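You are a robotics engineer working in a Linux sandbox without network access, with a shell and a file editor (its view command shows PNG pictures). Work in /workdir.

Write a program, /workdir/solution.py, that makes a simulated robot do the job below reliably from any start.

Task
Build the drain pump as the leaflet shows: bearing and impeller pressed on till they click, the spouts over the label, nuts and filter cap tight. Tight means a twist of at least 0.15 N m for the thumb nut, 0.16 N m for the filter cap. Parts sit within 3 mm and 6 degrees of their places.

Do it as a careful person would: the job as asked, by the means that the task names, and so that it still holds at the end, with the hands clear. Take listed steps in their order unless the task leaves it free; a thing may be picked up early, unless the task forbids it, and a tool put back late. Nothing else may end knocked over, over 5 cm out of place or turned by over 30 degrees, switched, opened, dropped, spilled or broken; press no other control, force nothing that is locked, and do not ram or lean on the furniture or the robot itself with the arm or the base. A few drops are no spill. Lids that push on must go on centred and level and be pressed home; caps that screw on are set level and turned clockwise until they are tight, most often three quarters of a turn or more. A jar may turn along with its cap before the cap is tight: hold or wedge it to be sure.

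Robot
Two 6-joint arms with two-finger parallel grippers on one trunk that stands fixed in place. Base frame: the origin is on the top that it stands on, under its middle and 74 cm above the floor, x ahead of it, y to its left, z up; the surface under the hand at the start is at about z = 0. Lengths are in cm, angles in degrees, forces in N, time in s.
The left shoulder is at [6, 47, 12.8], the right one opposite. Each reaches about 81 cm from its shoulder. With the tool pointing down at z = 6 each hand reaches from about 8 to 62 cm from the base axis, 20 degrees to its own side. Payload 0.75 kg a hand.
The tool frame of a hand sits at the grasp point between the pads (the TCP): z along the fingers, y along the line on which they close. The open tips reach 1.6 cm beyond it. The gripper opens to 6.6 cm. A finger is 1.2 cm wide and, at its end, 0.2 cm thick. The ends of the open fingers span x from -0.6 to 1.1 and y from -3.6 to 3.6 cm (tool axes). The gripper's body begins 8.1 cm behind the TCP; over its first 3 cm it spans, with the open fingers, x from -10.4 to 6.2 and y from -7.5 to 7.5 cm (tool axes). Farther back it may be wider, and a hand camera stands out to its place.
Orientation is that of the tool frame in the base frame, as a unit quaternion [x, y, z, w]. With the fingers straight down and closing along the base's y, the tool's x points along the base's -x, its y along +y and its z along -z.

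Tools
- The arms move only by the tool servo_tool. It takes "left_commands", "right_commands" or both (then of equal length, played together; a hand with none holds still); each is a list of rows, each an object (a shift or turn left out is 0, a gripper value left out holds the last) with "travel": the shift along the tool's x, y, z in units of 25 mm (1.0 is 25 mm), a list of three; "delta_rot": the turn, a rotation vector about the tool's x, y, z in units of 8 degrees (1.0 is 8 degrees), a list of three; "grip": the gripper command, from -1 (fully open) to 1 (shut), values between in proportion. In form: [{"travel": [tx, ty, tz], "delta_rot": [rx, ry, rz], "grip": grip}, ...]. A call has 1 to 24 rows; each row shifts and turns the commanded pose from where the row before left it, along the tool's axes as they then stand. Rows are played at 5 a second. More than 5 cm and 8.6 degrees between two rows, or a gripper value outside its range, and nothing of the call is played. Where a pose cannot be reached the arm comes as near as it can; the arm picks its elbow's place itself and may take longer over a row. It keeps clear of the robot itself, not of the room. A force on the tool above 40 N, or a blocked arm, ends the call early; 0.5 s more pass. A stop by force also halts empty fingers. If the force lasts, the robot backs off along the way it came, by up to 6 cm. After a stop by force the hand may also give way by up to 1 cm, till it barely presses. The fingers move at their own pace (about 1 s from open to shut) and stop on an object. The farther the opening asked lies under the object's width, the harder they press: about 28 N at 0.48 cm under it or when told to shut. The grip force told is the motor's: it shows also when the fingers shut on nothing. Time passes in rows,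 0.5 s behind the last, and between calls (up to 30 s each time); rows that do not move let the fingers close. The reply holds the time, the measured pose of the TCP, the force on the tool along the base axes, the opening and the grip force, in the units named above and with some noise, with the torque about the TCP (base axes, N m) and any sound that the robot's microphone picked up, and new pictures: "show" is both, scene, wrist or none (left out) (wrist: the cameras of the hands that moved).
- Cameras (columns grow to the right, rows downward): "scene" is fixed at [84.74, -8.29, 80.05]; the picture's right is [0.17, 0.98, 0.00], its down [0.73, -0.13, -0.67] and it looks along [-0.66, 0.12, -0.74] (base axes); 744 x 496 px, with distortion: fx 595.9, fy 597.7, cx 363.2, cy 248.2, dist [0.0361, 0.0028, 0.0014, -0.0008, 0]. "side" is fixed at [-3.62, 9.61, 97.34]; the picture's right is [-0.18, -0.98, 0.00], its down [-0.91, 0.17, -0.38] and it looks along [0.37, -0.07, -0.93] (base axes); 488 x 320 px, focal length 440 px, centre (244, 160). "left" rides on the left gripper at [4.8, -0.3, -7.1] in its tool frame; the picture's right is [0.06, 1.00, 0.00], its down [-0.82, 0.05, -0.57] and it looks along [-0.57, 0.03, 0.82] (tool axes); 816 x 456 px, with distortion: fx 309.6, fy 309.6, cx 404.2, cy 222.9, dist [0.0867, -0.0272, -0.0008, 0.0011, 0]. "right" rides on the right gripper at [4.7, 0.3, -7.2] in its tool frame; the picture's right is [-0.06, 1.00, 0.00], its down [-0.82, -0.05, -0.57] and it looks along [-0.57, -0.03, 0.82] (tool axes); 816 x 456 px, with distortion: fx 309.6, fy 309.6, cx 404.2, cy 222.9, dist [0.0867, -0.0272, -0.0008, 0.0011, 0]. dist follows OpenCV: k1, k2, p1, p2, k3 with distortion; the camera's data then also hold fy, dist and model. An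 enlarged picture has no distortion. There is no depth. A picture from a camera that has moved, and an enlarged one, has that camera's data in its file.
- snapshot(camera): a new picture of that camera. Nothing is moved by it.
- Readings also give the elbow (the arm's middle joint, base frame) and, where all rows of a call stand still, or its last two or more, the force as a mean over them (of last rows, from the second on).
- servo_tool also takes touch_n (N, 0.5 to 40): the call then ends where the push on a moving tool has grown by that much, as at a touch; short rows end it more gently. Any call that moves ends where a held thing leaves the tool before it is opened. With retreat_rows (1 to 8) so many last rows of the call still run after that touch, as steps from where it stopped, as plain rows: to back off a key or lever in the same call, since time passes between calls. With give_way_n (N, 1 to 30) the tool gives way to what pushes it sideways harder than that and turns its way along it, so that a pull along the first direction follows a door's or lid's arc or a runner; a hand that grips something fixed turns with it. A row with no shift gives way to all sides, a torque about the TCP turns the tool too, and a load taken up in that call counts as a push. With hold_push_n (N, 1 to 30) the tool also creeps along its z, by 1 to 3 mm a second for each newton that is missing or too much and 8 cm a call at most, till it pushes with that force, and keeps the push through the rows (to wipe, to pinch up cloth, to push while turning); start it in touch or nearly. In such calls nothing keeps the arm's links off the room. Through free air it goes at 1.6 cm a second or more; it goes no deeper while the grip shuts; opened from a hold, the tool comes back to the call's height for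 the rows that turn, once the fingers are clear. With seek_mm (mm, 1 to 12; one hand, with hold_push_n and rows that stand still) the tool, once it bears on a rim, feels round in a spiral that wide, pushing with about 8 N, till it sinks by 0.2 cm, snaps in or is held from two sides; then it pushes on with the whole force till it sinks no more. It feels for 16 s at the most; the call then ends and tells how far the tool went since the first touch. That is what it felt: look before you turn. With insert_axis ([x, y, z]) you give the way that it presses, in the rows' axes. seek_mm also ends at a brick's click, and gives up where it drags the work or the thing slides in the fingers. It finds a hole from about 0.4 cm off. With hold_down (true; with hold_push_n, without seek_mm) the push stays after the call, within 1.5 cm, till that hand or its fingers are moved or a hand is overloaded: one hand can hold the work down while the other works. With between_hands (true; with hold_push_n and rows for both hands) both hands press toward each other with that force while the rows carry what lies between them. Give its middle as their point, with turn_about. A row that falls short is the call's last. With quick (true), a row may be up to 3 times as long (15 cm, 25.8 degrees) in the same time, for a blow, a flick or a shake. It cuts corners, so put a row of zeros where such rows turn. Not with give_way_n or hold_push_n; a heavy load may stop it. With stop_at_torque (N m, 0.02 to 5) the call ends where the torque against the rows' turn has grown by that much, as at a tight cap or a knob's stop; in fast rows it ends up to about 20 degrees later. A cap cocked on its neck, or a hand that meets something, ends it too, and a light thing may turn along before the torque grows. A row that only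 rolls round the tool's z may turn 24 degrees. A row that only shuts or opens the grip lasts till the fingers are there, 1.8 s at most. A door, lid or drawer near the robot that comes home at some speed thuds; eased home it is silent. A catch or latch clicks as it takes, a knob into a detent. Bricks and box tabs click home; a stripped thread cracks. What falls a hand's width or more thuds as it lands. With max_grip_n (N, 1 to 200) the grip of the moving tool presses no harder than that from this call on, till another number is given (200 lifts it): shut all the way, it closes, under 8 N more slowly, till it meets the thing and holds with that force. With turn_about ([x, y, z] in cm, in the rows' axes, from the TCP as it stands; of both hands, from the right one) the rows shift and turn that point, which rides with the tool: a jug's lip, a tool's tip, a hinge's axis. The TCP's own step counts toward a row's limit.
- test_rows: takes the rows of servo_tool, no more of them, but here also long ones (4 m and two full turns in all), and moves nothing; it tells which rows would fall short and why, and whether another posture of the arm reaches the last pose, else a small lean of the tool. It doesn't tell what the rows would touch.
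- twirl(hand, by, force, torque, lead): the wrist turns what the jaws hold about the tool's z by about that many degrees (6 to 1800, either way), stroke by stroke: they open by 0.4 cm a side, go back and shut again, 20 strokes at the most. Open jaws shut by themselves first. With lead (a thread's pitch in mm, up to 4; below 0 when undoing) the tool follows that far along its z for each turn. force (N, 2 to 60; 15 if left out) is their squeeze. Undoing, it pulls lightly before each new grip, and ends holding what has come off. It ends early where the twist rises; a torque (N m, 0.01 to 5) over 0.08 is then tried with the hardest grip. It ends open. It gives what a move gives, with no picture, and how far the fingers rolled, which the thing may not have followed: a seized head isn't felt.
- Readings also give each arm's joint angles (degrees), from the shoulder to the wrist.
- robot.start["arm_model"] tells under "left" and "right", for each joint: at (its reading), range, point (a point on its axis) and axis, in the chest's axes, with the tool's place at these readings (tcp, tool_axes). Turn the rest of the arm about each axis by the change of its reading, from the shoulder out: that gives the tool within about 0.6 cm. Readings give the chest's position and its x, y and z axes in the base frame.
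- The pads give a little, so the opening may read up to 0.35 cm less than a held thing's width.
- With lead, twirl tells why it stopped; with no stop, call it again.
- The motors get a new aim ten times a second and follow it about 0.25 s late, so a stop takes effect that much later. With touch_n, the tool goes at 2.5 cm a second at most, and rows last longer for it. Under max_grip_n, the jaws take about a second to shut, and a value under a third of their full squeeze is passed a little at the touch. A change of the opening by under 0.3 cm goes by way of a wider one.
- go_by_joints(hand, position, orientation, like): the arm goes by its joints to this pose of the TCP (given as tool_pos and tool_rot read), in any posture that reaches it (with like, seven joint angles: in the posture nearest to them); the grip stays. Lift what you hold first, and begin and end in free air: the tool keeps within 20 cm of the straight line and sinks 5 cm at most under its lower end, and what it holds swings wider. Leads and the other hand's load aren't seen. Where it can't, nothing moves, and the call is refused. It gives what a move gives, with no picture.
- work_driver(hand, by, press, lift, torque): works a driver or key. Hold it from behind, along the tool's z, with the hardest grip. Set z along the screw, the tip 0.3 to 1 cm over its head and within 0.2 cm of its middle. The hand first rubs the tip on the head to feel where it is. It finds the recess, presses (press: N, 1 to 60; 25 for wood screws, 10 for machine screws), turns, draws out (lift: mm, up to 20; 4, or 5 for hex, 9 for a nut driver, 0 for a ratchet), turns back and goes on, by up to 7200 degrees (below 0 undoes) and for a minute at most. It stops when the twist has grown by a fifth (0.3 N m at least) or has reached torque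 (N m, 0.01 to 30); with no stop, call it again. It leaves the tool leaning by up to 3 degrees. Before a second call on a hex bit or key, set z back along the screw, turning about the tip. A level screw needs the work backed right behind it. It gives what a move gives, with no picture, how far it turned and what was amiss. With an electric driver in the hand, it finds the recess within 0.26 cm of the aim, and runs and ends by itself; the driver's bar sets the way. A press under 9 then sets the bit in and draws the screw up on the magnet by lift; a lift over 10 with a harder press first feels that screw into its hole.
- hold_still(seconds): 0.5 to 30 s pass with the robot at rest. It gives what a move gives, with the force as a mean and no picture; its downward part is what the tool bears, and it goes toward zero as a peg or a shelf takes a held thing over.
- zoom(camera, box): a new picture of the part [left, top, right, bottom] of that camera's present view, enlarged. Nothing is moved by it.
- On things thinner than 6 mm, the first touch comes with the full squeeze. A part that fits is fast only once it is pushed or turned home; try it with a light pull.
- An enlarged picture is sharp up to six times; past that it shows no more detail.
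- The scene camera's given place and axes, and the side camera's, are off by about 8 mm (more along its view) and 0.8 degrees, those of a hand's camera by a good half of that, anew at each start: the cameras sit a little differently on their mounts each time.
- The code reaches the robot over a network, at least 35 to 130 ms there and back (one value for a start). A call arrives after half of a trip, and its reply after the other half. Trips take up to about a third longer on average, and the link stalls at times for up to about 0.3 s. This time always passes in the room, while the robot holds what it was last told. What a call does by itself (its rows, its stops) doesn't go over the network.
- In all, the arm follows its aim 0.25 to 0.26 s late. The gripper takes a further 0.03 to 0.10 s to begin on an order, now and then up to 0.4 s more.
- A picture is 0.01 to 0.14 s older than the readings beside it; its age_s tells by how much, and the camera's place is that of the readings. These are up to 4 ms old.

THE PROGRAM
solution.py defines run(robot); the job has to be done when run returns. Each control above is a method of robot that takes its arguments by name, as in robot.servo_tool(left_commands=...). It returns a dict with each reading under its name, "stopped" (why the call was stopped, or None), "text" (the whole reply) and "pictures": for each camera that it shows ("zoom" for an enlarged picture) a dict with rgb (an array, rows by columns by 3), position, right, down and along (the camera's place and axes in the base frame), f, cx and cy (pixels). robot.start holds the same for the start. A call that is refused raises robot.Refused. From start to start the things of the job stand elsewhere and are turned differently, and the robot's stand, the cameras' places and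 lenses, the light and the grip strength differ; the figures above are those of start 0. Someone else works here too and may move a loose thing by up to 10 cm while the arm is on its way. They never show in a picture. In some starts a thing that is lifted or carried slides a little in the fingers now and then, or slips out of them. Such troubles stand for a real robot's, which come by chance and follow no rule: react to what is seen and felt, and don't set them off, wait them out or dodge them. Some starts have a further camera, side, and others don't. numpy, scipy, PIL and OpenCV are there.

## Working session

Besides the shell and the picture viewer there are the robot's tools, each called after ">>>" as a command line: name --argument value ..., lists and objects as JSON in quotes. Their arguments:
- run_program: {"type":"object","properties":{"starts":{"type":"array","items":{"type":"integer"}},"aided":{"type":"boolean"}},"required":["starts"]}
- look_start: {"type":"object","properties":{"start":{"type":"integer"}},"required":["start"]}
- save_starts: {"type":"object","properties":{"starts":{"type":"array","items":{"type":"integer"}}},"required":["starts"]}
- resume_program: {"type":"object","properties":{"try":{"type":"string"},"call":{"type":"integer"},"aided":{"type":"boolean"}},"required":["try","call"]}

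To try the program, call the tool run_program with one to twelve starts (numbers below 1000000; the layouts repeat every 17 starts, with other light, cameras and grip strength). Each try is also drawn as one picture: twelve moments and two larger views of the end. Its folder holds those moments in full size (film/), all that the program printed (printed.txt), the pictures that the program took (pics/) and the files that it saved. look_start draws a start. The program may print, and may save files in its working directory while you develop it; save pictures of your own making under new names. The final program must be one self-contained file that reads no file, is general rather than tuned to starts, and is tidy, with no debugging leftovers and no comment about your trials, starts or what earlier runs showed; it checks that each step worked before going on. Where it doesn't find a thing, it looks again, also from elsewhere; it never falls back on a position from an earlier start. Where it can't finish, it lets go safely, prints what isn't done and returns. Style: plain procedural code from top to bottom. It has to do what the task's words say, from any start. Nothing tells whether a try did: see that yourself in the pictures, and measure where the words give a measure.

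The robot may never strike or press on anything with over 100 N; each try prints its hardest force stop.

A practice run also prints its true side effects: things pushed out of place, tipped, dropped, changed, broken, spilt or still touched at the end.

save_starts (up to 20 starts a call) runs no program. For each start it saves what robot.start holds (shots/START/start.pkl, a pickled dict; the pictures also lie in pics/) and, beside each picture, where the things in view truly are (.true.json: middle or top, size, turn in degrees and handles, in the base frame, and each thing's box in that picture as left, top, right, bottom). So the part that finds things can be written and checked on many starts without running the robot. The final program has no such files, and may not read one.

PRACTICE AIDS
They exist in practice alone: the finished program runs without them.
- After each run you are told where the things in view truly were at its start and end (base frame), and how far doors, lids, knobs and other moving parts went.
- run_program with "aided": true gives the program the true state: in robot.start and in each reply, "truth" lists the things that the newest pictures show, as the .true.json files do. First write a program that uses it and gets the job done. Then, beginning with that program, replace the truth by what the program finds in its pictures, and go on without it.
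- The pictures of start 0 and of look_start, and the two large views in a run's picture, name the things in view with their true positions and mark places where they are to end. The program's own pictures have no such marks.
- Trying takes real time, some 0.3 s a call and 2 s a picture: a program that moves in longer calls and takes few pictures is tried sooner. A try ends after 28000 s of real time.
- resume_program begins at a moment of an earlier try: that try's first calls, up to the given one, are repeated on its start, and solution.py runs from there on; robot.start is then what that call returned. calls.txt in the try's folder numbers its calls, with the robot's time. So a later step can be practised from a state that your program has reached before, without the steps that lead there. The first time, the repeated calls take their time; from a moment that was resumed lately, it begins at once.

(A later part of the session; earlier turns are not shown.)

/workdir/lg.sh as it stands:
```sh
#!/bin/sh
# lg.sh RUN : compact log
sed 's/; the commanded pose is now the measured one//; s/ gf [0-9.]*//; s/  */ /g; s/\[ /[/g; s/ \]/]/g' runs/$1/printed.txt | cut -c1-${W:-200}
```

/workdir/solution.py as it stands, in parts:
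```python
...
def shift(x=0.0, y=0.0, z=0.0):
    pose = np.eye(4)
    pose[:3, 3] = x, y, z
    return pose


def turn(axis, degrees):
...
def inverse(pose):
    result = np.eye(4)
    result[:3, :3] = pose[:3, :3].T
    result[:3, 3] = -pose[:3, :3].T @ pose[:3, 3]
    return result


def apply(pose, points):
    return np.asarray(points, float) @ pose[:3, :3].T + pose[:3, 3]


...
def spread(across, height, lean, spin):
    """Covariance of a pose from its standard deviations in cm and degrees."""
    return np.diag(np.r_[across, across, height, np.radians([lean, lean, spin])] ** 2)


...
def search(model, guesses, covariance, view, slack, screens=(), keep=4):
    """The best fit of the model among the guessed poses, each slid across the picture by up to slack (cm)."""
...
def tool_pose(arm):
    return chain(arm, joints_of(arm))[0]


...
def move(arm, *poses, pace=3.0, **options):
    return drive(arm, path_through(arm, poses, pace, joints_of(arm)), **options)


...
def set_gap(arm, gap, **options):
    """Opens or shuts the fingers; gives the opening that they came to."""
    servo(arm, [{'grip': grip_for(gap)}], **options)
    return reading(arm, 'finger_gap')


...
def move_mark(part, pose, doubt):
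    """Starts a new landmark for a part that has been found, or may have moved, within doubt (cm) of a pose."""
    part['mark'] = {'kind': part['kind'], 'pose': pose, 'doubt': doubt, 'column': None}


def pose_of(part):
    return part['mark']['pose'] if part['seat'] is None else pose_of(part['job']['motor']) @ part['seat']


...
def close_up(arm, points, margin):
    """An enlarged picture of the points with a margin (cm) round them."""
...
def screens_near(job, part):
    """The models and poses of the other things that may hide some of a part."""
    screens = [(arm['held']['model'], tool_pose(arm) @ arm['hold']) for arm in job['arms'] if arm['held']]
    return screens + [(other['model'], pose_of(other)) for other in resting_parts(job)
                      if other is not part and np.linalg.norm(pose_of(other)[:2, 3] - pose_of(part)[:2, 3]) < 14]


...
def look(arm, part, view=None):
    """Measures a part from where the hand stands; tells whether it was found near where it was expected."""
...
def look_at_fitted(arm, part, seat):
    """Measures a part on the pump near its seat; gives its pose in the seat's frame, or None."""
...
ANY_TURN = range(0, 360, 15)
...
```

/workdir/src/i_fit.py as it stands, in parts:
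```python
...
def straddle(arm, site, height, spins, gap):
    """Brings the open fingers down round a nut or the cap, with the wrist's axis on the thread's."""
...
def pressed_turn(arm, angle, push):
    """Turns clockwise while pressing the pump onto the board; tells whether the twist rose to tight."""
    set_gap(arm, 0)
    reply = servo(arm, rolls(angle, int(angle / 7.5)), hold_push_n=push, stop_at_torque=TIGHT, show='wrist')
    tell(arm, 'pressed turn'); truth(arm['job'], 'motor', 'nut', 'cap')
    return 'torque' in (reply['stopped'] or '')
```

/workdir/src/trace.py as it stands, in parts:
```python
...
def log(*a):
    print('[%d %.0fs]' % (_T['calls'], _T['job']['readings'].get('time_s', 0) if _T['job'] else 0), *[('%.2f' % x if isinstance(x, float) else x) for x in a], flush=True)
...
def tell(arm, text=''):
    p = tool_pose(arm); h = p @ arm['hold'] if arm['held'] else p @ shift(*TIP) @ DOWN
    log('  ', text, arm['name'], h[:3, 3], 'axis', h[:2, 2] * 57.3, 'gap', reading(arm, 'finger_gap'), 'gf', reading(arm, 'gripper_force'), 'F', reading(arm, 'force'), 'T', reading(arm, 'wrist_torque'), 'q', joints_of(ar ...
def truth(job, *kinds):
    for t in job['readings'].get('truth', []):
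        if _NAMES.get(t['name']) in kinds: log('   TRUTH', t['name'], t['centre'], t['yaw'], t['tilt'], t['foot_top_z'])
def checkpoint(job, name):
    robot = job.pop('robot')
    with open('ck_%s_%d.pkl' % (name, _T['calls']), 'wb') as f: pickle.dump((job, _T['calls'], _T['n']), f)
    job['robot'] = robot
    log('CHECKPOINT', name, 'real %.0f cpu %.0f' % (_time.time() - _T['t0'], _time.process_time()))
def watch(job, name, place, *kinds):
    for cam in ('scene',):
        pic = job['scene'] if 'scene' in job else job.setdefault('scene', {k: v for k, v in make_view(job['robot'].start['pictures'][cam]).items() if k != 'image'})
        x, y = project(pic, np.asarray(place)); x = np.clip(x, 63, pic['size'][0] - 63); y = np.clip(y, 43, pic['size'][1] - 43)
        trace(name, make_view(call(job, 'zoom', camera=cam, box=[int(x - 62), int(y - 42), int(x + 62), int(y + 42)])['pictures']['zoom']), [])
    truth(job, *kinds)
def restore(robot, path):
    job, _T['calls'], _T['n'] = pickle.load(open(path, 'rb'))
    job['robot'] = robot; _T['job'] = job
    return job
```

```bash
cd /workdir && ./lg.sh 013_start7 | grep -v "thumb nut" | cut -c1-170 | head -70
```

```text
[251 398s] TRUTH pump motor [24.5, -4.1, 5.6] 173.00 0 [0.9, 10.2]
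[251 398s] TRUTH filter cap [24.6, -3.0, 14.7] 129.00 0 [12.7, 16.6]
[252 402s] first right [25.1 -2.73 14.17] axis [-0.07 -0.17] gap 5.71 F [1.9, 5.1, 11.2] T [-0.38, -0.04, 0.19] q [66.4 25.6 67.3 0. 86.9 56.2]
[252 402s] TRUTH pump motor [24.4, -4.0, 5.6] 172.00 0 [0.9, 10.2]
[252 402s] TRUTH filter cap [24.6, -2.9, 14.6] 70.00 0 [12.7, 16.6]
[255 404s] #055 motor s=0.69 n=349 [24.86 -2.82 0.81] tilt 0.6 d [0. -0. -0. -0.02 -0. -0.01]
[255 404s] relook True
[256 404s] #056 fitted cap s=0.55 n=424 [24.93 -2.74 12.55] tilt 0.4 d [0.02 0.03 -0.24 0.58 0.22 76.97]
[256 404s] TRUTH pump motor [24.4, -4.0, 5.6] 172.00 0 [0.9, 10.2]
[256 404s] TRUTH filter cap [24.6, -2.9, 14.6] 69.00 0 [12.7, 16.6]
[256 404s] CHECKPOINT cap real 137 cpu 3
[258 412s] straddle [25.03 -3.05 13.69] right [25.04 -3. 13.76] axis [-0.05 -0.05] gap 6.61 F [5.3, 11.9, 1.6] T [-0.08, 0.07, -0.06] q [66.9 25.3 68.7 -0. 86. -46.7]
[260 418s] pressed turn right [24.56 -2.72 13.59] axis [-0.75 -1.28] gap 5.68 F [1.1, 2.5, 10.1] T [-0.66, 0.04, 0.12] q [67. 24. 71. -0.2 83.5 72.4]
[260 418s] TRUTH pump motor [24.4, -4.0, 5.6] 172.00 0 [0.9, 10.2]
[260 418s] TRUTH filter cap [24.6, -2.9, 14.5] -50.00 0 [12.6, 16.5]
[260 418s] right [24.56 -2.72 13.59] axis [-0.75 -1.28] gap 5.68 F [1.1, 2.5, 10.1] T [-0.66, 0.04, 0.12] q [67. 24. 71. -0.2 83.5 72.4]
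[261 419s] open right [24.52 -2.76 13.04] axis [-0.52 -1.05] gap 6.61 F [-0.2, -2.4, 1.0] T [0.14, 0.04, 0.05] q [67. 24.3 71.6 -0.1 82.9 72.9]
[263 421s] #057 motor s=0.69 n=368 [24.85 -2.79 0.8] tilt 0.5 d [0. -0. -0. -0.01 -0. -0.]
[263 421s] relook True
[264 421s] #058 fitted cap s=0.56 n=422 [24.91 -2.74 12.44] tilt 0.1 d [0.03 0.01 0.55 0.28 0.05 137.74]
[264 421s] TRUTH pump motor [24.4, -4.0, 5.6] 172.00 0 [0.9, 10.2]
[264 421s] TRUTH filter cap [24.6, -2.9, 14.5] -50.00 0 [12.6, 16.5]
[266 429s] straddle [25. -3.02 13.69] right [24.94 -2.96 13.74] axis [-0.06 0.18] gap 6.61 F [4.6, 11.7, 3.2] T [-0.07, 0.11, -0.05] q [67. 25.5 68.4 -0.1 86.3 -46.1]
[268 435s] pressed turn right [24.72 -2.74 13.39] axis [-1.49 -1.63] gap 5.65 F [2.5, 2.7, 12.6] T [-0.54, 0.08, 0.11] q [67.1 23.7 71.9 -0.7 82.3 73.]
[268 435s] TRUTH pump motor [24.4, -4.0, 5.6] 172.00 0 [0.9, 10.2]
[268 435s] TRUTH filter cap [24.6, -2.9, 14.4] -170.00 0 [12.5, 16.4]
[268 435s] right [24.72 -2.74 13.39] axis [-1.49 -1.63] gap 5.65 F [2.5, 2.7, 12.6] T [-0.54, 0.08, 0.11] q [67.1 23.7 71.9 -0.7 82.3 73.]
[269 436s] open right [24.57 -2.71 12.72] axis [-0.92 -1.41] gap 6.61 F [0.4, 1.1, 2.8] T [-0.08, -0.06, 0.09] q [67. 24.1 72.5 -0.3 81.7 73.4]
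[271 437s] #059 motor s=0.69 n=378 [24.87 -2.79 0.83] tilt 0.3 d [0. -0. -0. -0.01 -0. -0.]
[271 437s] relook True
[272 437s] #060 fitted cap s=0.65 n=419 [24.91 -2.78 12.34] tilt 0.3 d [0.02 -0.02 0.45 -0.17 0.05 18.06]
[272 437s] TRUTH pump motor [24.4, -4.0, 5.6] 172.00 0 [0.9, 10.2]
[272 437s] TRUTH filter cap [24.6, -2.9, 14.4] -170.00 0 [12.5, 16.4]
[274 445s] straddle [25.01 -3.04 13.69] right [25.02 -2.91 13.83] axis [-0.18 -0.2] gap 6.61 F [1.4, 2.3, 3.0] T [-0.1, 0.11, -0.04] q [67. 25.3 68.5 -0.1 85.9 -46.2]
[276 451s] pressed turn right [24.75 -2.78 13.67] axis [-0.69 -0.41] gap 5.54 F [0.8, -2.9, 10.6] T [-0.53, -0.03, 0.13] q [66.9 24.7 69.7 -0.5 84.9 73.]
[276 451s] TRUTH pump motor [24.4, -4.0, 5.6] 172.00 0 [0.9, 10.2]
[276 451s] TRUTH filter cap [24.6, -2.9, 14.3] 71.00 0 [12.4, 16.3]
[276 451s] right [24.75 -2.78 13.67] axis [-0.69 -0.41] gap 5.54 F [0.8, -2.9, 10.6] T [-0.53, -0.03, 0.13] q [66.9 24.7 69.7 -0.5 84.9 73.]
[277 452s] open right [24.63 -2.65 13.] axis [-0.23 -0.19] gap 6.61 F [0.6, 2.6, 3.6] T [-0.15, -0.03, 0.08] q [66.9 25.3 70. -0.1 84.4 73.2]
[279 454s] #061 motor s=0.73 n=349 [24.88 -2.76 0.81] tilt 0.3 d [-0. -0. -0. -0. 0. -0.]
[279 454s] relook True
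[280 454s] #062 fitted cap s=0.61 n=417 [24.9 -2.74 12.25] tilt 0.2 d [0.01 -0.01 0.36 0.08 0.2 78.26]
[280 454s] TRUTH pump motor [24.4, -4.0, 5.6] 172.00 0 [0.9, 10.2]
[280 454s] TRUTH filter cap [24.6, -2.9, 14.3] 71.00 0 [12.4, 16.3]
[283 463s] straddle [25.01 -3.01 13.69] right [25. -3.02 13.69] axis [0.07 0.02] gap 6.61 F [0.0, 2.5, 1.4] T [0.03, -0.1, 0.01] q [66.9 25.3 68.7 0.1 86. -46.2]
[285 469s] pressed turn right [24.63 -2.78 13.58] axis [-0.15 -0.55] gap 5.54 F [-1.0, -2.6, 9.6] T [-0.12, -0.12, 0.15] q [66.8 24.7 69.9 0.1 84.8 73.2]
[285 469s] TRUTH pump motor [24.4, -4.0, 5.6] 172.00 0 [0.9, 10.2]
[285 469s] TRUTH filter cap [24.5, -2.9, 14.2] -49.00 0 [12.3, 16.2]
[285 469s] right [24.63 -2.78 13.58] axis [-0.15 -0.55] gap 5.54 F [-1.0, -2.6, 9.6] T [-0.12, -0.12, 0.15] q [66.8 24.7 69.9 0.1 84.8 73.2]
[286 470s] open right [24.65 -2.38 13.56] axis [-0.18 -1.58] gap 6.53 F [1.5, 3.8, 9.5] T [-0.33, 0.03, 0.05] q [66.8 24.8 69.9 0.5 83.8 73.3]
[288 471s] #063 motor s=0.73 n=339 [24.85 -2.79 0.82] tilt 0.3 d [-0. -0. -0. -0.01 0. -0.]
[288 471s] relook True
[289 471s] #064 fitted cap s=0.58 n=424 [24.88 -2.77 12.16] tilt 0.1 d [0.02 0. 0.27 0.28 0. 137.93]
[289 471s] TRUTH pump motor [24.4, -4.0, 5.6] 172.00 0 [0.9, 10.2]
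[289 471s] TRUTH filter cap [24.5, -2.9, 14.2] -50.00 0 [12.3, 16.2]
[291 479s] straddle [24.97 -3.05 13.69] right [24.95 -3.15 13.6] axis [0.23 0.3] gap 6.61 F [4.5, 11.8, 1.8] T [-0.12, -0.01, -0.1] q [66.8 25.3 68.9 0.1 86.1 -45.8]
[293 486s] pressed turn right [24.54 -2.79 13.48] axis [-0.43 -1.47] gap 5.57 F [1.2, 4.4, 13.4] T [-1.09, 0.06, 0.12] q [66.8 23.9 71.5 0.2 83.1 72.9]
[293 486s] TRUTH pump motor [24.3, -4.1, 5.6] 172.00 0 [0.9, 10.2]
[293 486s] TRUTH filter cap [24.5, -2.9, 14.1] -169.00 0 [12.2, 16.1]
[293 486s] right [24.54 -2.79 13.48] axis [-0.43 -1.47] gap 5.57 F [1.2, 4.4, 13.4] T [-1.09, 0.06, 0.12] q [66.8 23.9 71.5 0.2 83.1 72.9]
[294 486s] open right [24.51 -2.73 12.79] axis [-0.08 -1.14] gap 6.61 F [-0.5, 2.6, 2.8] T [0.06, 0.04, 0.07] q [66.8 24.5 71.8 0.4 82.6 73.5]
[296 488s] #065 motor s=0.72 n=338 [24.83 -2.84 0.84] tilt 0.2 d [0. -0. -0. -0.01 0. -0.01]
[296 488s] relook True
[297 488s] #066 fitted cap s=0.63 n=417 [24.84 -2.83 12.06] tilt 0.1 d [0.01 -0.01 0.17 0.05 0.1 18.13]
[297 488s] TRUTH pump motor [24.3, -4.1, 5.6] 172.00 0 [0.9, 10.2]
[297 488s] TRUTH filter cap [24.5, -3.0, 14.1] -170.00 0 [12.2, 16.1]
[301 498s] straddle [24.95 -3.1 13.69] right [25.01 -3.23 13.6] axis [0.15 0.19] gap 6.61 F [-3.3, -7.0, -3.9] T [0.11, 0.0, 0.12] q [66.8 25.1 69.3 0.1 85.9 -46.2]
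[303 503s] pressed turn right [24.52 -2.67 13.48] axis [-0.77 -1.12] gap 5.60 F [-2.3, -2.7, 7.2] T [-0.7, 0.13, 0.09] q [67.1 24.2 70.9 -0.3 83.6 73.9]
[303 503s] TRUTH pump motor [24.4, -4.0, 5.6] 172.00 0 [0.9, 10.2]
[303 503s] TRUTH filter cap [24.6, -2.8, 14.0] 71.00 0 [12.1, 16.0]
```

```bash
cd /workdir && cat > exp/e8.py <<'E'
def relook(arm, site):
    motor = arm['job']['motor']; m = pose_of(motor)
    view = close_up(arm, apply(m, motor['model']['points']), 1.5)
    fit = search(motor['model'], [m @ site @ turn('z', -a) @ inverse(site) for a in range(-5, 70, 5)], spread(.5, .15, .7, 4), view, 1.2, screens_near(arm['job'], motor))
    move_mark(motor, fit['pose'], .3); log('relook', look(arm, motor, view))
def run(robot):
    job = restore(robot, '/workdir/runs/013_start7/ck_cap_308.pkl')
    job['readings'].update({k: v for k, v in robot.start.items() if k != 'pictures'}); job['heard'] = []
    L, arm = job['arms']; motor = job['motor']
    cap = [p for p in job['parts'] if p['kind'] == 'cap'][0]
    n = 0
    for i in range(7):
        straddle(arm, shift(), 12.4, ANY_TURN, 6.6); tight = pressed_turn(arm, 120, 8); tell(arm); set_gap(arm, 6.6); tell(arm, 'open')
        arm['lag'] = np.zeros(6)
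        move(arm, tool_pose(arm) @ shift(z=-4), pace=1.2); relook(arm, shift()); look_at_fitted(arm, cap, shift(z=10.8)); truth(job, 'motor', 'cap')
        n += tight
        if n == 2: break
    watch(job, 'cap', apply(pose_of(motor), (0, 0, 12)), 'cap'); checkpoint(job, 'cap')
E
sed -i "s/truth(arm\['job'\], 'motor', 'nut', 'cap')/truth(arm['job'], 'motor', 'cap')/" src/i_fit.py
cat src/[a-i]_*.py src/trace.py exp/e8.py > solution.py
```

```text
(no output)
```

>>> resume_program --try "013_start7" --call 308 --aided true

```text
start 7: the program ran to its end; ended at 569 s after 34 calls; force stops 0; side effects: none; picture: runs/014_start7/film.png
truly, at the start (base frame, cm): pump motor middle [23.8, -3.5, 5.6], turned -166.0 degrees; magnet rotor middle [24.9, -22.1, 4.0], turned -50.0 degrees; seal ring middle [34.1, 14.8, 2.0], turned -91.0 degrees; pump housing middle [37.4, -24.3, 4.7], turned -91.0 degrees; fluff filter middle [29.3, 30.8, 3.5], turned 5.0 degrees; brass bearing middle [25.8, 23.4, 1.5], turned 54.0 degrees; impeller middle [18.1, 24.1, 1.7], turned 129.0 degrees; thumb nut middle [26.8, -42.6, 1.7], turned -94.0 degrees; thumb nut middle [40.6, 3.8, 1.7], turned -9.0 degrees; thumb nut middle [36.1, -15.0, 1.7], turned -113.0 degrees; filter cap middle [18.1, -35.8, 2.9], turned 109.0 degrees; drain pump kit board middle [42.3, -3.8, 0.9], turned -91.0 degrees; leaflet middle [59.4, -4.1, 14.2], turned -91.0 degrees
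truly, at the end (base frame, cm): pump motor middle [24.2, -3.7, 5.6], turned 165.0 degrees; pump housing middle [24.6, -2.5, 9.3], turned 166.0 degrees; thumb nut middle [26.8, -42.6, 1.7], turned -94.0 degrees; thumb nut middle [40.6, 3.8, 1.7], turned -9.0 degrees; thumb nut middle [23.1, -8.0, 9.7], turned -160.0 degrees; filter cap middle [24.6, -2.6, 13.8], turned 127.0 degrees; drain pump kit board middle [42.3, -3.8, 0.9], turned -91.0 degrees; leaflet middle [59.4, -4.1, 14.2], turned -91.0 degrees
he measured one []
[329 553s]    pressed turn right [24.76 -2.9  13.12] axis [ 0.29 -0.39] gap 5.54 gf 28.70 F [-0.1, 0.8, 0.0] T [-0.03, 0.03, -0.39] q [66.7 25.4 69.7  0.4 84.7 11.2]
[329 553s]    TRUTH pump motor [24.4, -3.9, 5.6] 173.00 0 [0.9, 10.2]
[329 553s]    TRUTH filter cap [24.6, -2.8, 13.8] 133.00 0 [11.8, 15.7]
[329 553s]     right [24.76 -2.9  13.12] axis [ 0.29 -0.39] gap 5.54 gf 28.70 F [-0.1, 0.8, 0.0] T [-0.03, 0.03, -0.39] q [66.7 25.4 69.7  0.4 84.7 11.2]
[330 554s]    open right [24.77 -2.9  13.12] axis [ 0.28 -0.39] gap 6.61 gf 0.10 F [0.7, 0.4, 0.2] T [-0.08, -0.01, -0.06] q [66.7 25.4 69.7  0.4 84.7 10.4]
[332 555s]  #074 motor s=0.75 n=341 [24.95 -2.63  0.92] tilt 0.2 d [ 0.   -0.   -0.   -0.   -0.01 -0.01]
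[332 555s] relook True
[333 555s]  #075 fitted cap s=0.67 n=418 [24.95 -2.58 11.74] tilt 0.4 d [ -0.01   0.02   0.04   0.58   0.02 140.32]
[333 555s]    TRUTH pump motor [24.4, -3.9, 5.6] 173.00 0 [0.9, 10.2]
[333 555s]    TRUTH filter cap [24.6, -2.8, 13.8] 133.00 0 [11.8, 15.7]
[335 562s]    straddle [25.09 -2.88 13.3 ] right [25.12 -2.84 13.48] axis [-0.13 -0.23] gap 6.61 gf 0.10 F [0.3, 1.4, 3.5] T [-0.1, -0.03, -0.08] q [ 66.9  25.5  68.8  -0.   85.4 -47.3]
[337 564s]    ! servo_tool stopped in row 3 (right hand): the torque grew by the amount asked; the commanded pose is now the measured one []
[337 564s]    pressed turn right [24.99 -2.64 13.46] axis [ 0.07 -0.85] gap 5.65 gf 29.00 F [0.5, 4.2, 0.4] T [0.1, 0.1, -0.4] q [ 66.9  25.5  68.9   0.4  84.9 -40.2]
[337 564s]    TRUTH pump motor [24.3, -3.7, 5.6] 165.00 0 [0.9, 10.2]
[337 564s]    TRUTH filter cap [24.6, -2.5, 13.8] 126.00 0 [11.8, 15.7]
[337 564s]     right [24.99 -2.64 13.46] axis [ 0.07 -0.85] gap 5.65 gf 29.00 F [0.5, 4.2, 0.4] T [0.1, 0.1, -0.4] q [ 66.9  25.5  68.9   0.4  84.9 -40.2]
[338 565s]    open right [24.98 -2.86 13.45] axis [ 0.11 -0.18] gap 6.61 gf 0.10 F [-2.4, -6.0, -1.9] T [0.13, 0.03, -0.07] q [ 66.9  25.5  68.8   0.2  85.5 -40.9]
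[340 567s]  #076 motor s=0.75 n=350 [24.96 -2.43  0.85] tilt 0.3 d [-0.   -0.   -0.   -0.02  0.01 -0.01]
[340 567s] relook True
[341 567s]  #077 fitted cap s=0.62 n=419 [24.96 -2.4  11.71] tilt 0.5 d [ -0.01   0.01   0.01  -0.61   0.19 140.86]
[341 567s]    TRUTH pump motor [24.2, -3.7, 5.6] 165.00 0 [0.9, 10.2]
[341 567s]    TRUTH filter cap [24.6, -2.6, 13.8] 127.00 0 [11.8, 15.7]
[342 567s]  #078 cap
[342 567s]    TRUTH filter cap [24.6, -2.6, 13.8] 127.00 0 [11.8, 15.7]
[342 567s] CHECKPOINT cap real 371 cpu 10
```

```bash
cd /workdir && ./lg.sh 014_start7 | grep -v "thumb nut" | cut -c1-170 | head -32
```

```text
[310 514s] straddle [25.01 -2.97 13.29] right [25.09 -3.03 13.21] axis [0.1 0.34] gap 6.61 F [2.2, 2.4, 3.0] T [-0.05, 0.06, 0.06] q [66.8 25.7 69. -0. 85.6 -45.8]
[312 519s] pressed turn right [24.56 -2.64 12.96] axis [-0.3 -0.35] gap 5.65 F [0.7, 4.3, 13.9] T [-0.18, 0.25, 0.09] q [67. 25.2 70.4 -0.1 84. 74.]
[312 519s] TRUTH pump motor [24.4, -4.0, 5.6] 172.00 0 [0.9, 10.2]
[312 519s] TRUTH filter cap [24.6, -2.8, 13.9] -49.00 0 [12.0, 15.9]
[312 519s] right [24.56 -2.64 12.96] axis [-0.3 -0.35] gap 5.65 F [0.7, 4.3, 13.9] T [-0.18, 0.25, 0.09] q [67. 25.2 70.4 -0.1 84. 74.]
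[313 520s] open right [24.51 -2.74 12.22] axis [-0.05 0.22] gap 6.61 F [-0.2, 2.0, 2.8] T [-0.08, 0.07, 0.06] q [67. 25.6 71.1 -0.1 83.5 74.2]
[315 522s] #070 motor s=0.70 n=346 [24.91 -2.67 0.84] tilt 0.2 d [0. -0. -0. -0.01 -0. -0.01]
[315 522s] relook True
[316 522s] #071 fitted cap s=0.58 n=420 [24.92 -2.69 11.86] tilt 0.2 d [0.01 -0.02 0.17 -0.14 0.08 138.55]
[316 522s] TRUTH pump motor [24.4, -4.0, 5.6] 172.00 0 [0.9, 10.2]
[316 522s] TRUTH filter cap [24.6, -2.8, 13.9] -49.00 0 [12.0, 15.9]
[318 530s] straddle [25.03 -2.94 13.29] right [24.96 -2.9 13.37] axis [-0.09 0.05] gap 6.61 F [3.4, 8.1, 2.1] T [-0.08, 0.02, -0.1] q [67. 25.5 69. -0.1 85.5 -46.1]
[320 536s] pressed turn right [24.72 -2.71 13.17] axis [-0.81 -1.14] gap 5.57 F [1.9, -1.1, 10.4] T [-0.51, 0.04, 0.11] q [66.9 24.4 71.3 -0.3 83. 73.]
[320 536s] TRUTH pump motor [24.4, -4.0, 5.6] 172.00 0 [0.9, 10.2]
[320 536s] TRUTH filter cap [24.5, -2.8, 13.8] -169.00 0 [11.9, 15.8]
[320 536s] right [24.72 -2.71 13.17] axis [-0.81 -1.14] gap 5.57 F [1.9, -1.1, 10.4] T [-0.51, 0.04, 0.11] q [66.9 24.4 71.3 -0.3 83. 73.]
[321 538s] open right [24.59 -2.51 12.58] axis [-0.46 -1.03] gap 6.61 F [0.8, 1.8, 3.3] T [0.05, -0.1, 0.1] q [67. 25. 71.4 -0. 82.5 73.4]
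[323 539s] #072 motor s=0.67 n=359 [24.89 -2.68 0.84] tilt 0.2 d [-0. -0. 0. 0. -0. 0.]
[323 539s] relook True
[324 539s] #073 fitted cap s=0.62 n=418 [24.89 -2.69 11.76] tilt 0.1 d [0.01 -0.02 0.07 -0.04 -0. 18.67]
[324 539s] TRUTH pump motor [24.4, -4.0, 5.6] 172.00 0 [0.9, 10.2]
[324 539s] TRUTH filter cap [24.5, -2.8, 13.8] -169.00 0 [11.9, 15.8]
[327 548s] straddle [25. -2.95 13.29] right [24.99 -2.96 13.27] axis [0.21 0.12] gap 6.61 F [-0.5, 0.4, 2.1] T [0.01, -0.07, -0.11] q [66.9 25.6 69. 0.1 85.5 -46.]
[329 553s] ! servo_tool stopped in row 9 (right hand): the torque grew by the amount asked []
[329 553s] pressed turn right [24.76 -2.9 13.12] axis [0.29 -0.39] gap 5.54 F [-0.1, 0.8, 0.0] T [-0.03, 0.03, -0.39] q [66.7 25.4 69.7 0.4 84.7 11.2]
[329 553s] TRUTH pump motor [24.4, -3.9, 5.6] 173.00 0 [0.9, 10.2]
[329 553s] TRUTH filter cap [24.6, -2.8, 13.8] 133.00 0 [11.8, 15.7]
[329 553s] right [24.76 -2.9 13.12] axis [0.29 -0.39] gap 5.54 F [-0.1, 0.8, 0.0] T [-0.03, 0.03, -0.39] q [66.7 25.4 69.7 0.4 84.7 11.2]
[330 554s] open right [24.77 -2.9 13.12] axis [0.28 -0.39] gap 6.61 F [0.7, 0.4, 0.2] T [-0.08, -0.01, -0.06] q [66.7 25.4 69.7 0.4 84.7 10.4]
[332 555s] #074 motor s=0.75 n=341 [24.95 -2.63 0.92] tilt 0.2 d [0. -0. -0. -0. -0.01 -0.01]
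[332 555s] relook True
[333 555s] #075 fitted cap s=0.67 n=418 [24.95 -2.58 11.74] tilt 0.4 d [-0.01 0.02 0.04 0.58 0.02 140.32]
```

```bash
cd /workdir
for d in runs/005_* runs/007_* runs/003_*; do echo $d $(ls -lt --time-style=full-iso $d/pics | sed -n '2p;$p' | awk '{print $7}') $(stat -c %y $d $d/printed.txt | awk '{print $2}') $(tail -1 $d/calls.txt); done; grep -h CHECKPOINT runs/007*/printed.txt runs/008*/printed.txt
```

```text
runs/005_start0 00:00:00.000000000 00:00:00.000000000 22:39:59.516152186 22:34:33.893927980 162 179.4 s servo_tool
runs/005_start15 00:00:00.000000000 00:00:00.000000000 22:39:57.400152281 22:34:33.055010949 162 175.3 s servo_tool
runs/005_start7 00:00:00.000000000 00:00:00.000000000 22:40:00.080152160 22:34:30.520166960 162 179.9 s servo_tool
runs/005_start8 00:00:00.000000000 00:00:00.000000000 22:40:03.572152003 22:34:34.627027848 162 179.4 s servo_tool
runs/007_start12 00:00:00.000000000 00:00:00.000000000 23:01:16.396094842 23:01:03.984095400 31 43.3 s zoom
runs/007_start7 00:00:00.000000000 00:00:00.000000000 23:10:32.456069870 23:09:53.200071633 167 260.8 s zoom
runs/003_start0 00:00:00.000000000 00:00:00.000000000 22:23:59.348195306 22:23:35.737194730 307 403.9 s test_rows
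runs/003_start3 00:00:00.000000000 00:00:00.000000000 22:23:35.489149196 22:23:16.199387044 307 386.8 s test_rows
[44 68s] CHECKPOINT rotor real 145 cpu 4
[66 96s] CHECKPOINT bearing real 210 cpu 5
[92 126s] CHECKPOINT impeller real 283 cpu 7
[117 156s] CHECKPOINT ring real 356 cpu 9
[142 188s] CHECKPOINT housing real 436 cpu 11
[165 217s] CHECKPOINT nut real 512 cpu 13
[143 197s] CHECKPOINT housing real 250 cpu 1
[164 224s] CHECKPOINT nut real 299 cpu 2
```

```bash
cd /workdir && cat mont.py; python - <<'E'
import pickle,numpy as np
for s in range(17):
    d=pickle.load(open(f'shots/{s}/start.pkl','rb')); p=d['pictures']['scene']
    print(s,p['position'],np.round(p['along'],2),p['rgb'].shape,round(p['f']),'side' in d['pictures'] and d['pictures']['side']['position'],d['left_tool_pos'],d['right_tool_pos'],d['pictures']['left']['rgb'].shape,round(d['pictures']['left']['f']))
E
```

```text
import sys,os
import numpy as np
from PIL import Image, ImageDraw
# usage: [G=gamma] mont.py out cols scale rot files...
out,cols,sc,rot=sys.argv[1],int(sys.argv[2]),float(sys.argv[3]),int(sys.argv[4]); fs=sys.argv[5:]
g=float(os.environ.get('G',0.65))
ims=[Image.open(f).convert('RGB').rotate(rot) for f in fs]
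ims=[i.resize((int(i.width*sc),int(i.height*sc)),Image.LANCZOS) for i in ims]
ims=[Image.fromarray((255*(np.array(i)/255.)**g).astype('uint8')) for i in ims]
w=max(i.width for i in ims);h=max(i.height for i in ims)
M=Image.new('RGB',(w*cols,h*((len(ims)+cols-1)//cols)))
for k,(i,f) in enumerate(zip(ims,fs)):
    ImageDraw.Draw(i).text((2,2),f.split('/')[-1],fill=(255,255,0)); M.paste(i,(w*(k%cols),h*(k//cols)))
M.save(out)
0 [84.74 -8.29 80.05] [-0.66  0.12 -0.74] (496, 744, 3) 596 [-3.62  9.61 97.34] [29.84, 29.5, 34.54] [28.72, -0.96, 23.35] (456, 816, 3) 310
1 [80.82 46.24 78.29] [-0.59 -0.42 -0.69] (496, 744, 3) 609 [-18.42  19.23 141.13] [32.73, 32.94, 29.7] [28.48, -3.06, 23.4] (456, 816, 3) 310
2 [-11.45  42.71  83.08] [ 0.37 -0.5  -0.78] (496, 744, 3) 675 [-14.68   7.37 134.08] [35.17, 22.58, 23.62] [26.6, -11.03, 28.24] (456, 816, 3) 310
3 [85.91  7.12 75.93] [-0.71 -0.12 -0.7 ] (496, 744, 3) 588 [-15.28  -2.03 100.86] [34.32, 8.08, 23.4] [34.75, -23.07, 23.55] (456, 816, 3) 310
4 [ 73.26 -28.87  85.88] [-0.49  0.35 -0.8 ] (496, 744, 3) 524 [-16.31 -17.06 138.38] [27.78, 21.99, 30.05] [28.32, -5.0, 26.39] (456, 816, 3) 310
5 [77.7  35.29 70.66] [-0.64 -0.37 -0.68] (496, 744, 3) 536 [-21.31 -13.39 130.32] [30.25, 18.4, 28.72] [34.11, -8.62, 23.45] (456, 816, 3) 310
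6 [-24.06  33.93  78.06] [ 0.47 -0.48 -0.74] (496, 744, 3) 522 [  3.92 -24.69 101.06] [32.75, 13.25, 23.5] [31.48, -15.84, 23.52] (456, 816, 3) 310
7 [-18.72  33.25  86.18] [ 0.42 -0.33 -0.85] (496, 744, 3) 609 [-16.47  -6.7  135.43] [29.49, 19.64, 25.87] [33.65, -10.44, 26.44] (456, 816, 3) 310
8 [76.92 26.75 76.99] [-0.57 -0.4  -0.71] (496, 744, 3) 577 [  2.6   -9.55 104.02] [32.27, 14.29, 23.49] [31.66, -15.49, 23.51] (456, 816, 3) 310
9 [75.33  6.16 89.33] [-0.59 -0.09 -0.8 ] (496, 744, 3) 516 [-15.13  65.59 119.47] [28.75, 1.84, 23.41] [38.4, -29.83, 23.63] (456, 816, 3) 310
10 [85.43 33.5  67.35] [-0.7  -0.39 -0.6 ] (496, 744, 3) 552 [  4.7   -5.31 107.42] [27.84, 7.9, 27.64] [35.43, -22.1, 23.61] (456, 816, 3) 310
11 [ 83.42 -13.91  89.88] [-0.6   0.16 -0.79] (496, 744, 3) 619 [ -1.   -20.89 104.16] [35.5, 22.04, 23.54] [34.03, -8.71, 23.44] (456, 816, 3) 310
12 [-17.94 -44.49  77.42] [ 0.44  0.5  -0.74] (496, 744, 3) 582 [-21.76  -9.7  128.27] [33.01, 12.52, 23.37] [31.85, -15.23, 26.95] (456, 816, 3) 310
13 [-20.3   38.99  73.76] [ 0.49 -0.49 -0.72] (496, 744, 3) 620 [  8.84 -10.94 100.94] [32.9, 12.74, 23.48] [31.14, -16.61, 23.6] (456, 816, 3) 310
14 [ 85.69 -32.88  68.35] [-0.64  0.42 -0.64] (496, 744, 3) 548 [  5.17  -2.35 105.21] [41.3, 36.99, 25.99] [28.66, -1.72, 23.31] (456, 816, 3) 310
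15 [-31.54 -64.   111.5 ] [ 0.47  0.44 -0.76] (496, 744, 3) 675 [ 18.9  -17.69 104.17] [33.73, 10.18, 23.45] [32.12, -14.35, 27.07] (456, 816, 3) 310
16 [84.63 -4.9  77.21] [-0.7  -0.05 -0.71] (496, 744, 3) 534 [ -4.36  -0.99 137.64] [33.66, 10.65, 23.46] [31.65, -15.61, 23.54] (456, 816, 3) 310
```

```bash
cd /workdir && python - <<'E'
import pickle,numpy as np
from PIL import Image
ims=[]
for s in (1,2,3,4,6,9,11,13,14):
    d=pickle.load(open(f'shots/{s}/start.pkl','rb')); p=d['pictures']['scene']
    im=Image.fromarray((255*(p['rgb']/255.)**.7).astype('uint8')).resize((620,413),Image.LANCZOS); ims.append(im)
M=Image.new('RGB',(620*3,413*3))
for k,i in enumerate(ims): M.paste(i,(620*(k%3),413*(k//3)))
M.save('pics/m.png')
E
```

```text
(no output)
```

View /workdir/pics/m.png

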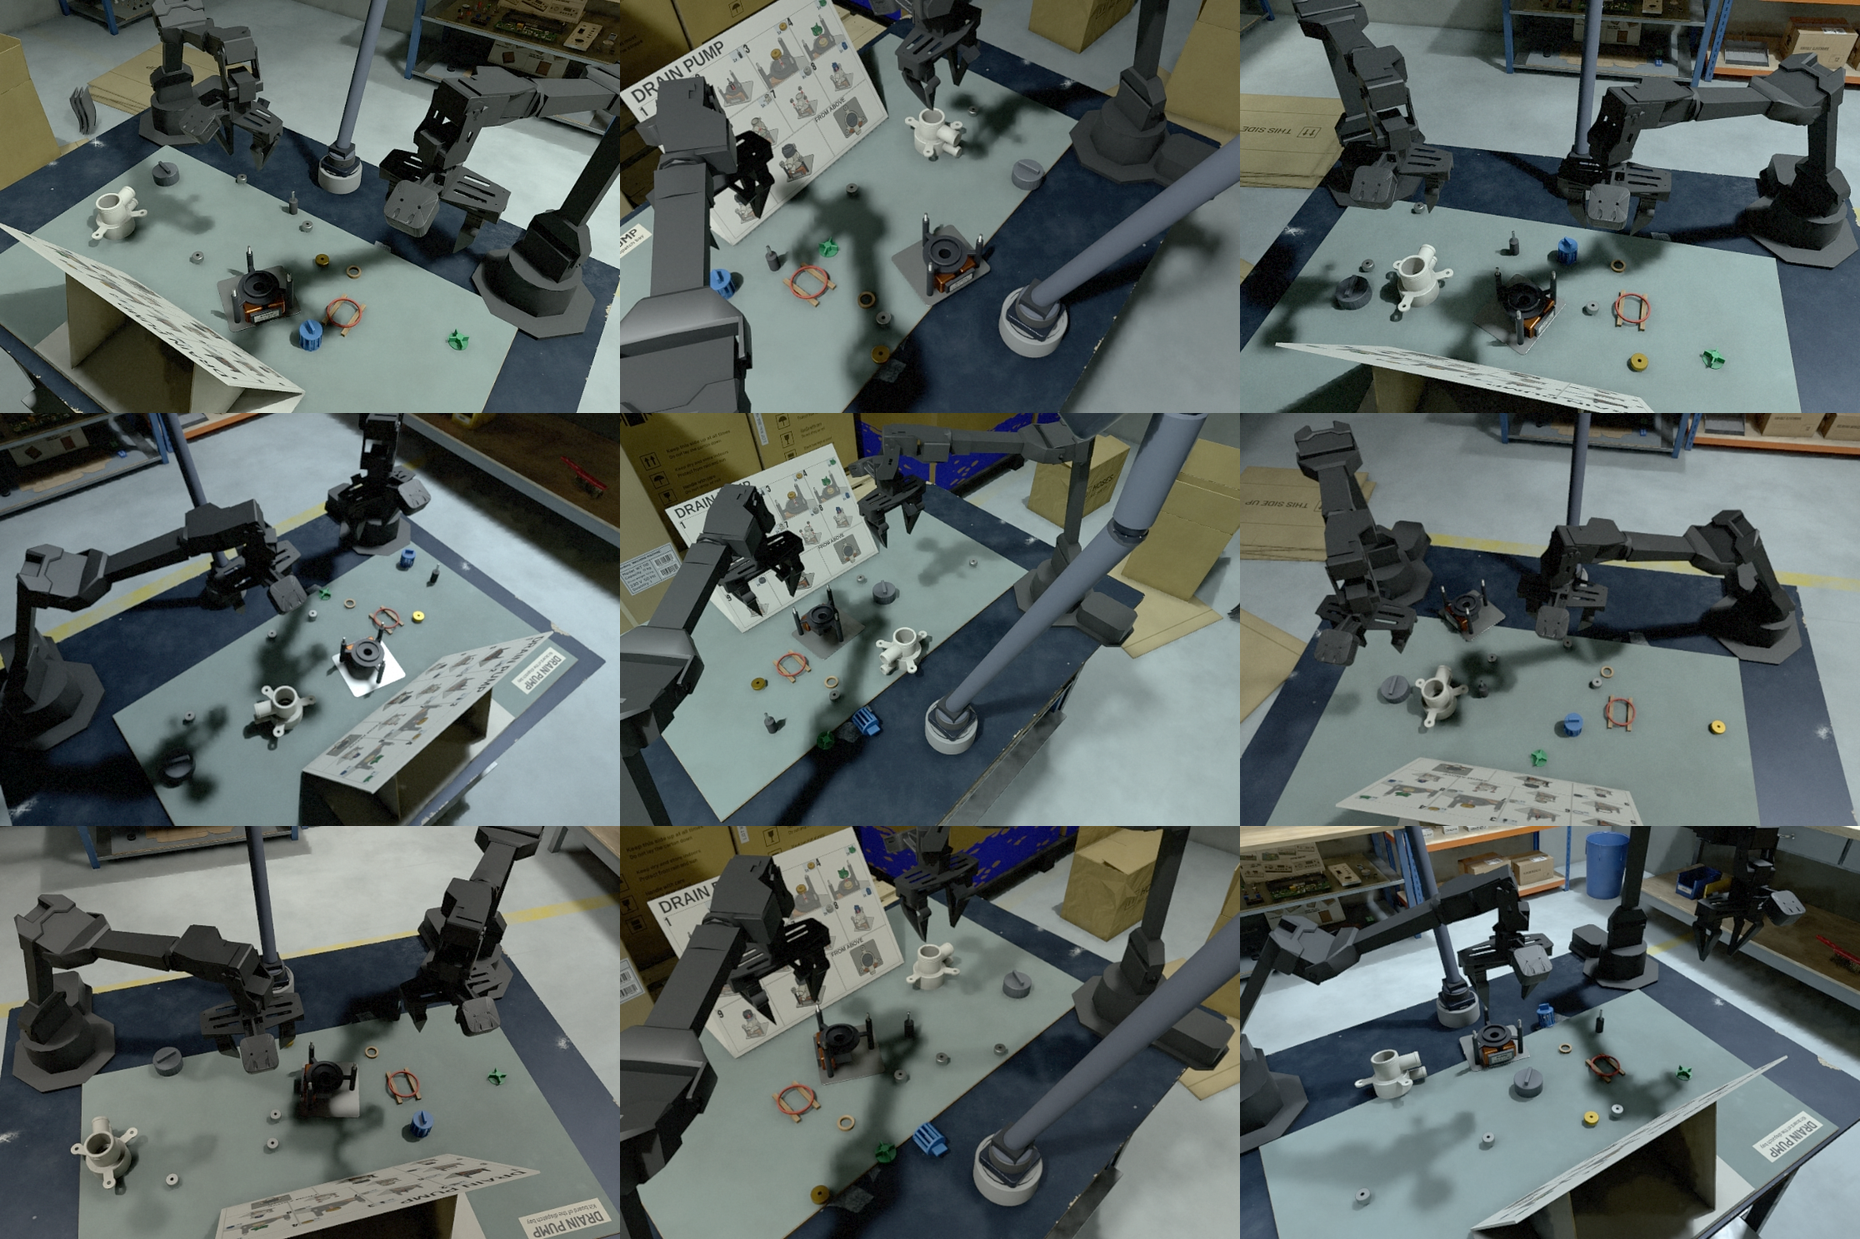

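```bash
cd /workdir && ./lg.sh 007_start12 | tail -22 | cut -c1-180; python - <<'E'
import pickle,numpy as np,json,glob
for s in range(17):
    T={}
    for f in glob.glob(f'shots/{s}/pics/*.true.json'):
        d=json.load(open(f)); d=d if isinstance(d,list) else d.get('things',d)
        for t in d: T[(t['name'],tuple(t['centre']))]=t
    print(s,' '.join('%s(%.0f,%.0f)%s'%(n.split()[-1][:4],c[0],c[1],'*' if np.hypot(c[0]-24,c[1])<12 and 'motor' not in n else '') for (n,c),t in sorted(T.items()) if n!='leaflet'))
E
```

```text
[16 24s] [0. 0.12 0.06 -2.32 0.12 0.18 0.13 0.29 -0.27 0.55 0.42 0.1] [35.65 -6.93 0.9]
[16 24s] PICK motor right 150 0.50
[18 27s] #007 motor s=0.77 n=643 [35.62 -6.95 0.9] tilt 0.1 d [-0.03 -0.02 -0. -0.07 0.08 0.02]
[20 28s] #008 motor s=0.66 n=580 [35.68 -6.93 0.89] tilt 0.1 d [0.02 -0. -0.01 -0.05 0.07 -0.01]
[20 28s] TRUTH pump motor [36.3, -6.4, 5.6] -92.00 0 [0.9, 10.2]
[20 28s] [35.69 -6.93 5.65] trim 0.08
[21 30s] down right [35.63 -7.07 5.7] axis [0.7 1.18] gap 6.57 F [0.1, 1.0, 3.2] T [-0.06, -0.03, 0.1] q [53.5 33.3 70.9 -0.1 77.2 -2.5]
[22 32s] shut right [35.61 -7.09 5.65] axis [0.7 1.18] gap 5.33 F [-1.1, -2.3, 3.3] T [0.23, 0.17, 0.15] q [53.5 33.3 71. -0.1 77.1 -2.5]
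[24 33s] #009 held motor s=0.60 n=507 [35.43 -7.35 2.47] tilt 1.4 d [0.04 0.06 -0.02 0.5 -0.25 0.18]
[24 33s] hold [-0.36 0.02 0.01 -0.12 -1.9 -0.44]
[24 33s] lifted right [35.43 -7.37 2.47] axis [0.76 1.25] gap 5.33 F [2.1, 1.0, -12.0] T [0.05, -0.12, -0.03] q [53.6 33.2 68.1 -0.3 82.1 -2.4]
[24 33s] TRUTH pump motor [36.1, -6.7, 7.1] -92.00 1 [2.3, 11.9]
[25 33s] #010 motor
[25 33s] TRUTH pump motor [36.1, -6.7, 7.1] -92.00 1 [2.3, 12.0]
[26 37s] ! servo_tool None ['right hand out of reach, approached as far as the arm can: row 11 (row 11: the arm is stretched; short by 1.0 cm and 3.0 degrees)']
[26 37s] carried right [28.5 6.01 3.73] axis [-0.86 -0.27] gap 5.33 F [-2.9, -6.7, -4.2] T [0.14, 0.01, -0.08] q [67.7 60.4 14.9 -1.7 105.8 -25.1]
[27 37s] #011 held motor s=0.56 n=509 [28.49 6.01 3.68] tilt 1.1 d [0.01 0.02 -0.02 0.18 -0.17 -0.08]
[27 37s] TRUTH pump motor [28.6, 6.9, 8.3] -56.00 1 [3.6, 13.1]
[28 40s] down right [28.53 6.17 1.57] axis [-1.51 -1.16] gap 5.33 F [4.5, 12.1, 8.3] T [-0.09, -0.32, -0.17] q [67.8 54.6 30.4 -1.8 95.2 -24.6]
[29 41s] open right [28.4 6.25 1.62] axis [-1.26 -1.4] gap 6.60 F [-3.8, -11.1, -0.3] T [0.04, -0.06, 0.0] q [67.8 54.5 30.6 -1.5 95.1 -24.6]
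[31 43s] #012 motor
[31 43s] TRUTH pump motor [28.7, 7.1, 6.4] -55.00 6 [0.9, 12.0]
0 bear(35,26) boar(43,1) cap(24,-8)* filt(17,34) impe(41,20) roto(28,18) hous(41,-14) moto(27,6) ring(34,19) nut(17,-24) nut(22,-32) nut(38,-3)
1 bear(24,11)* boar(41,3) cap(24,-32) filt(40,20) impe(25,40) roto(16,-2)* hous(42,-29) moto(38,6) ring(32,22) nut(15,-17) nut(18,4)* nut(38,-9)
2 bear(16,18) boar(42,-2) cap(17,-26) filt(44,25) impe(36,9) roto(40,17) hous(37,-23) moto(18,-1) ring(33,16) nut(19,14) nut(35,-35) nut(41,-3)
3 bear(43,15) boar(41,-5) cap(39,-37) filt(23,0)* impe(40,27) roto(23,-10)* hous(35,-25) moto(37,-6) ring(33,14) nut(15,-33) nut(32,-37) nut(34,7)
4 bear(37,33) boar(42,8) cap(36,-31) filt(21,45) impe(17,20) roto(30,46) hous(38,-8) moto(40,14) ring(33,26) nut(20,1)* nut(21,12) nut(27,-25)
5 bear(15,4)* boar(42,2) cap(43,-14) filt(28,13) impe(26,28) roto(27,6)* hous(18,-10)* moto(39,2) ring(34,20) nut(15,-25) nut(17,10)* nut(31,-18)
6 bear(36,21) boar(43,-5) cap(37,-16) filt(12,11) impe(15,19) roto(25,25) hous(19,-6)* moto(37,2) ring(35,14) nut(22,12) nut(29,-41) nut(45,-15)
7 bear(26,23) boar(42,-4) cap(18,-36) filt(29,31) impe(18,24) roto(25,-22) hous(37,-24) moto(24,-4) ring(34,15) nut(27,-43) nut(36,-15) nut(41,4)
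8 bear(26,24) boar(42,-7) cap(40,-14) filt(35,27) impe(44,2) roto(30,3)* hous(32,-37) moto(22,-11) ring(32,11) nut(15,-33) nut(20,-23) nut(44,-34)
9 bear(34,36) boar(43,-3) cap(37,-34) filt(39,6) impe(47,0) roto(35,-14) hous(38,-23) moto(13,-23) ring(34,16) nut(19,2)* nut(26,-14) nut(28,10)*
10 bear(34,25) boar(41,-4) cap(27,-40) filt(38,34) impe(24,13) roto(44,-4) hous(39,-19) moto(19,-22) ring(32,14) nut(16,-2)* nut(24,-11)* nut(37,-30)
11 bear(17,-0)* boar(42,1) cap(16,-26) filt(43,20) impe(36,39) roto(16,25) hous(35,-38) moto(30,5) ring(34,20) nut(34,-7) nut(40,-9) nut(42,-27)
12 bear(46,2) boar(42,-7) cap(31,-20) filt(20,14) impe(24,26) roto(44,13) hous(18,-12) moto(36,-6) ring(34,12) nut(18,-31) nut(26,-2)* nut(41,-17)
13 bear(17,23) boar(42,-4) cap(25,-36) filt(12,5) impe(16,11) roto(32,-10) hous(41,-25) moto(37,1) ring(34,15) nut(16,-19) nut(23,-9)* nut(25,-1)*
14 bear(44,6) boar(43,-1) cap(31,1)* filt(15,16) impe(45,30) roto(24,24) hous(15,-22) moto(16,1) ring(35,17) nut(37,-34) nut(38,-12) nut(46,11)
15 bear(17,5)* boar(43,-2) cap(36,-36) filt(24,23) impe(20,-6)* roto(30,11) hous(38,-22) moto(32,-4) ring(34,17) nut(17,-28) nut(18,-14) nut(19,12)
16 bear(29,-7)* boar(44,-1) cap(18,-30) filt(36,2) impe(44,13) roto(43,1) hous(43,-29) moto(17,2) ring(35,18) nut(27,-12) nut(30,-36) nut(38,-10)
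```

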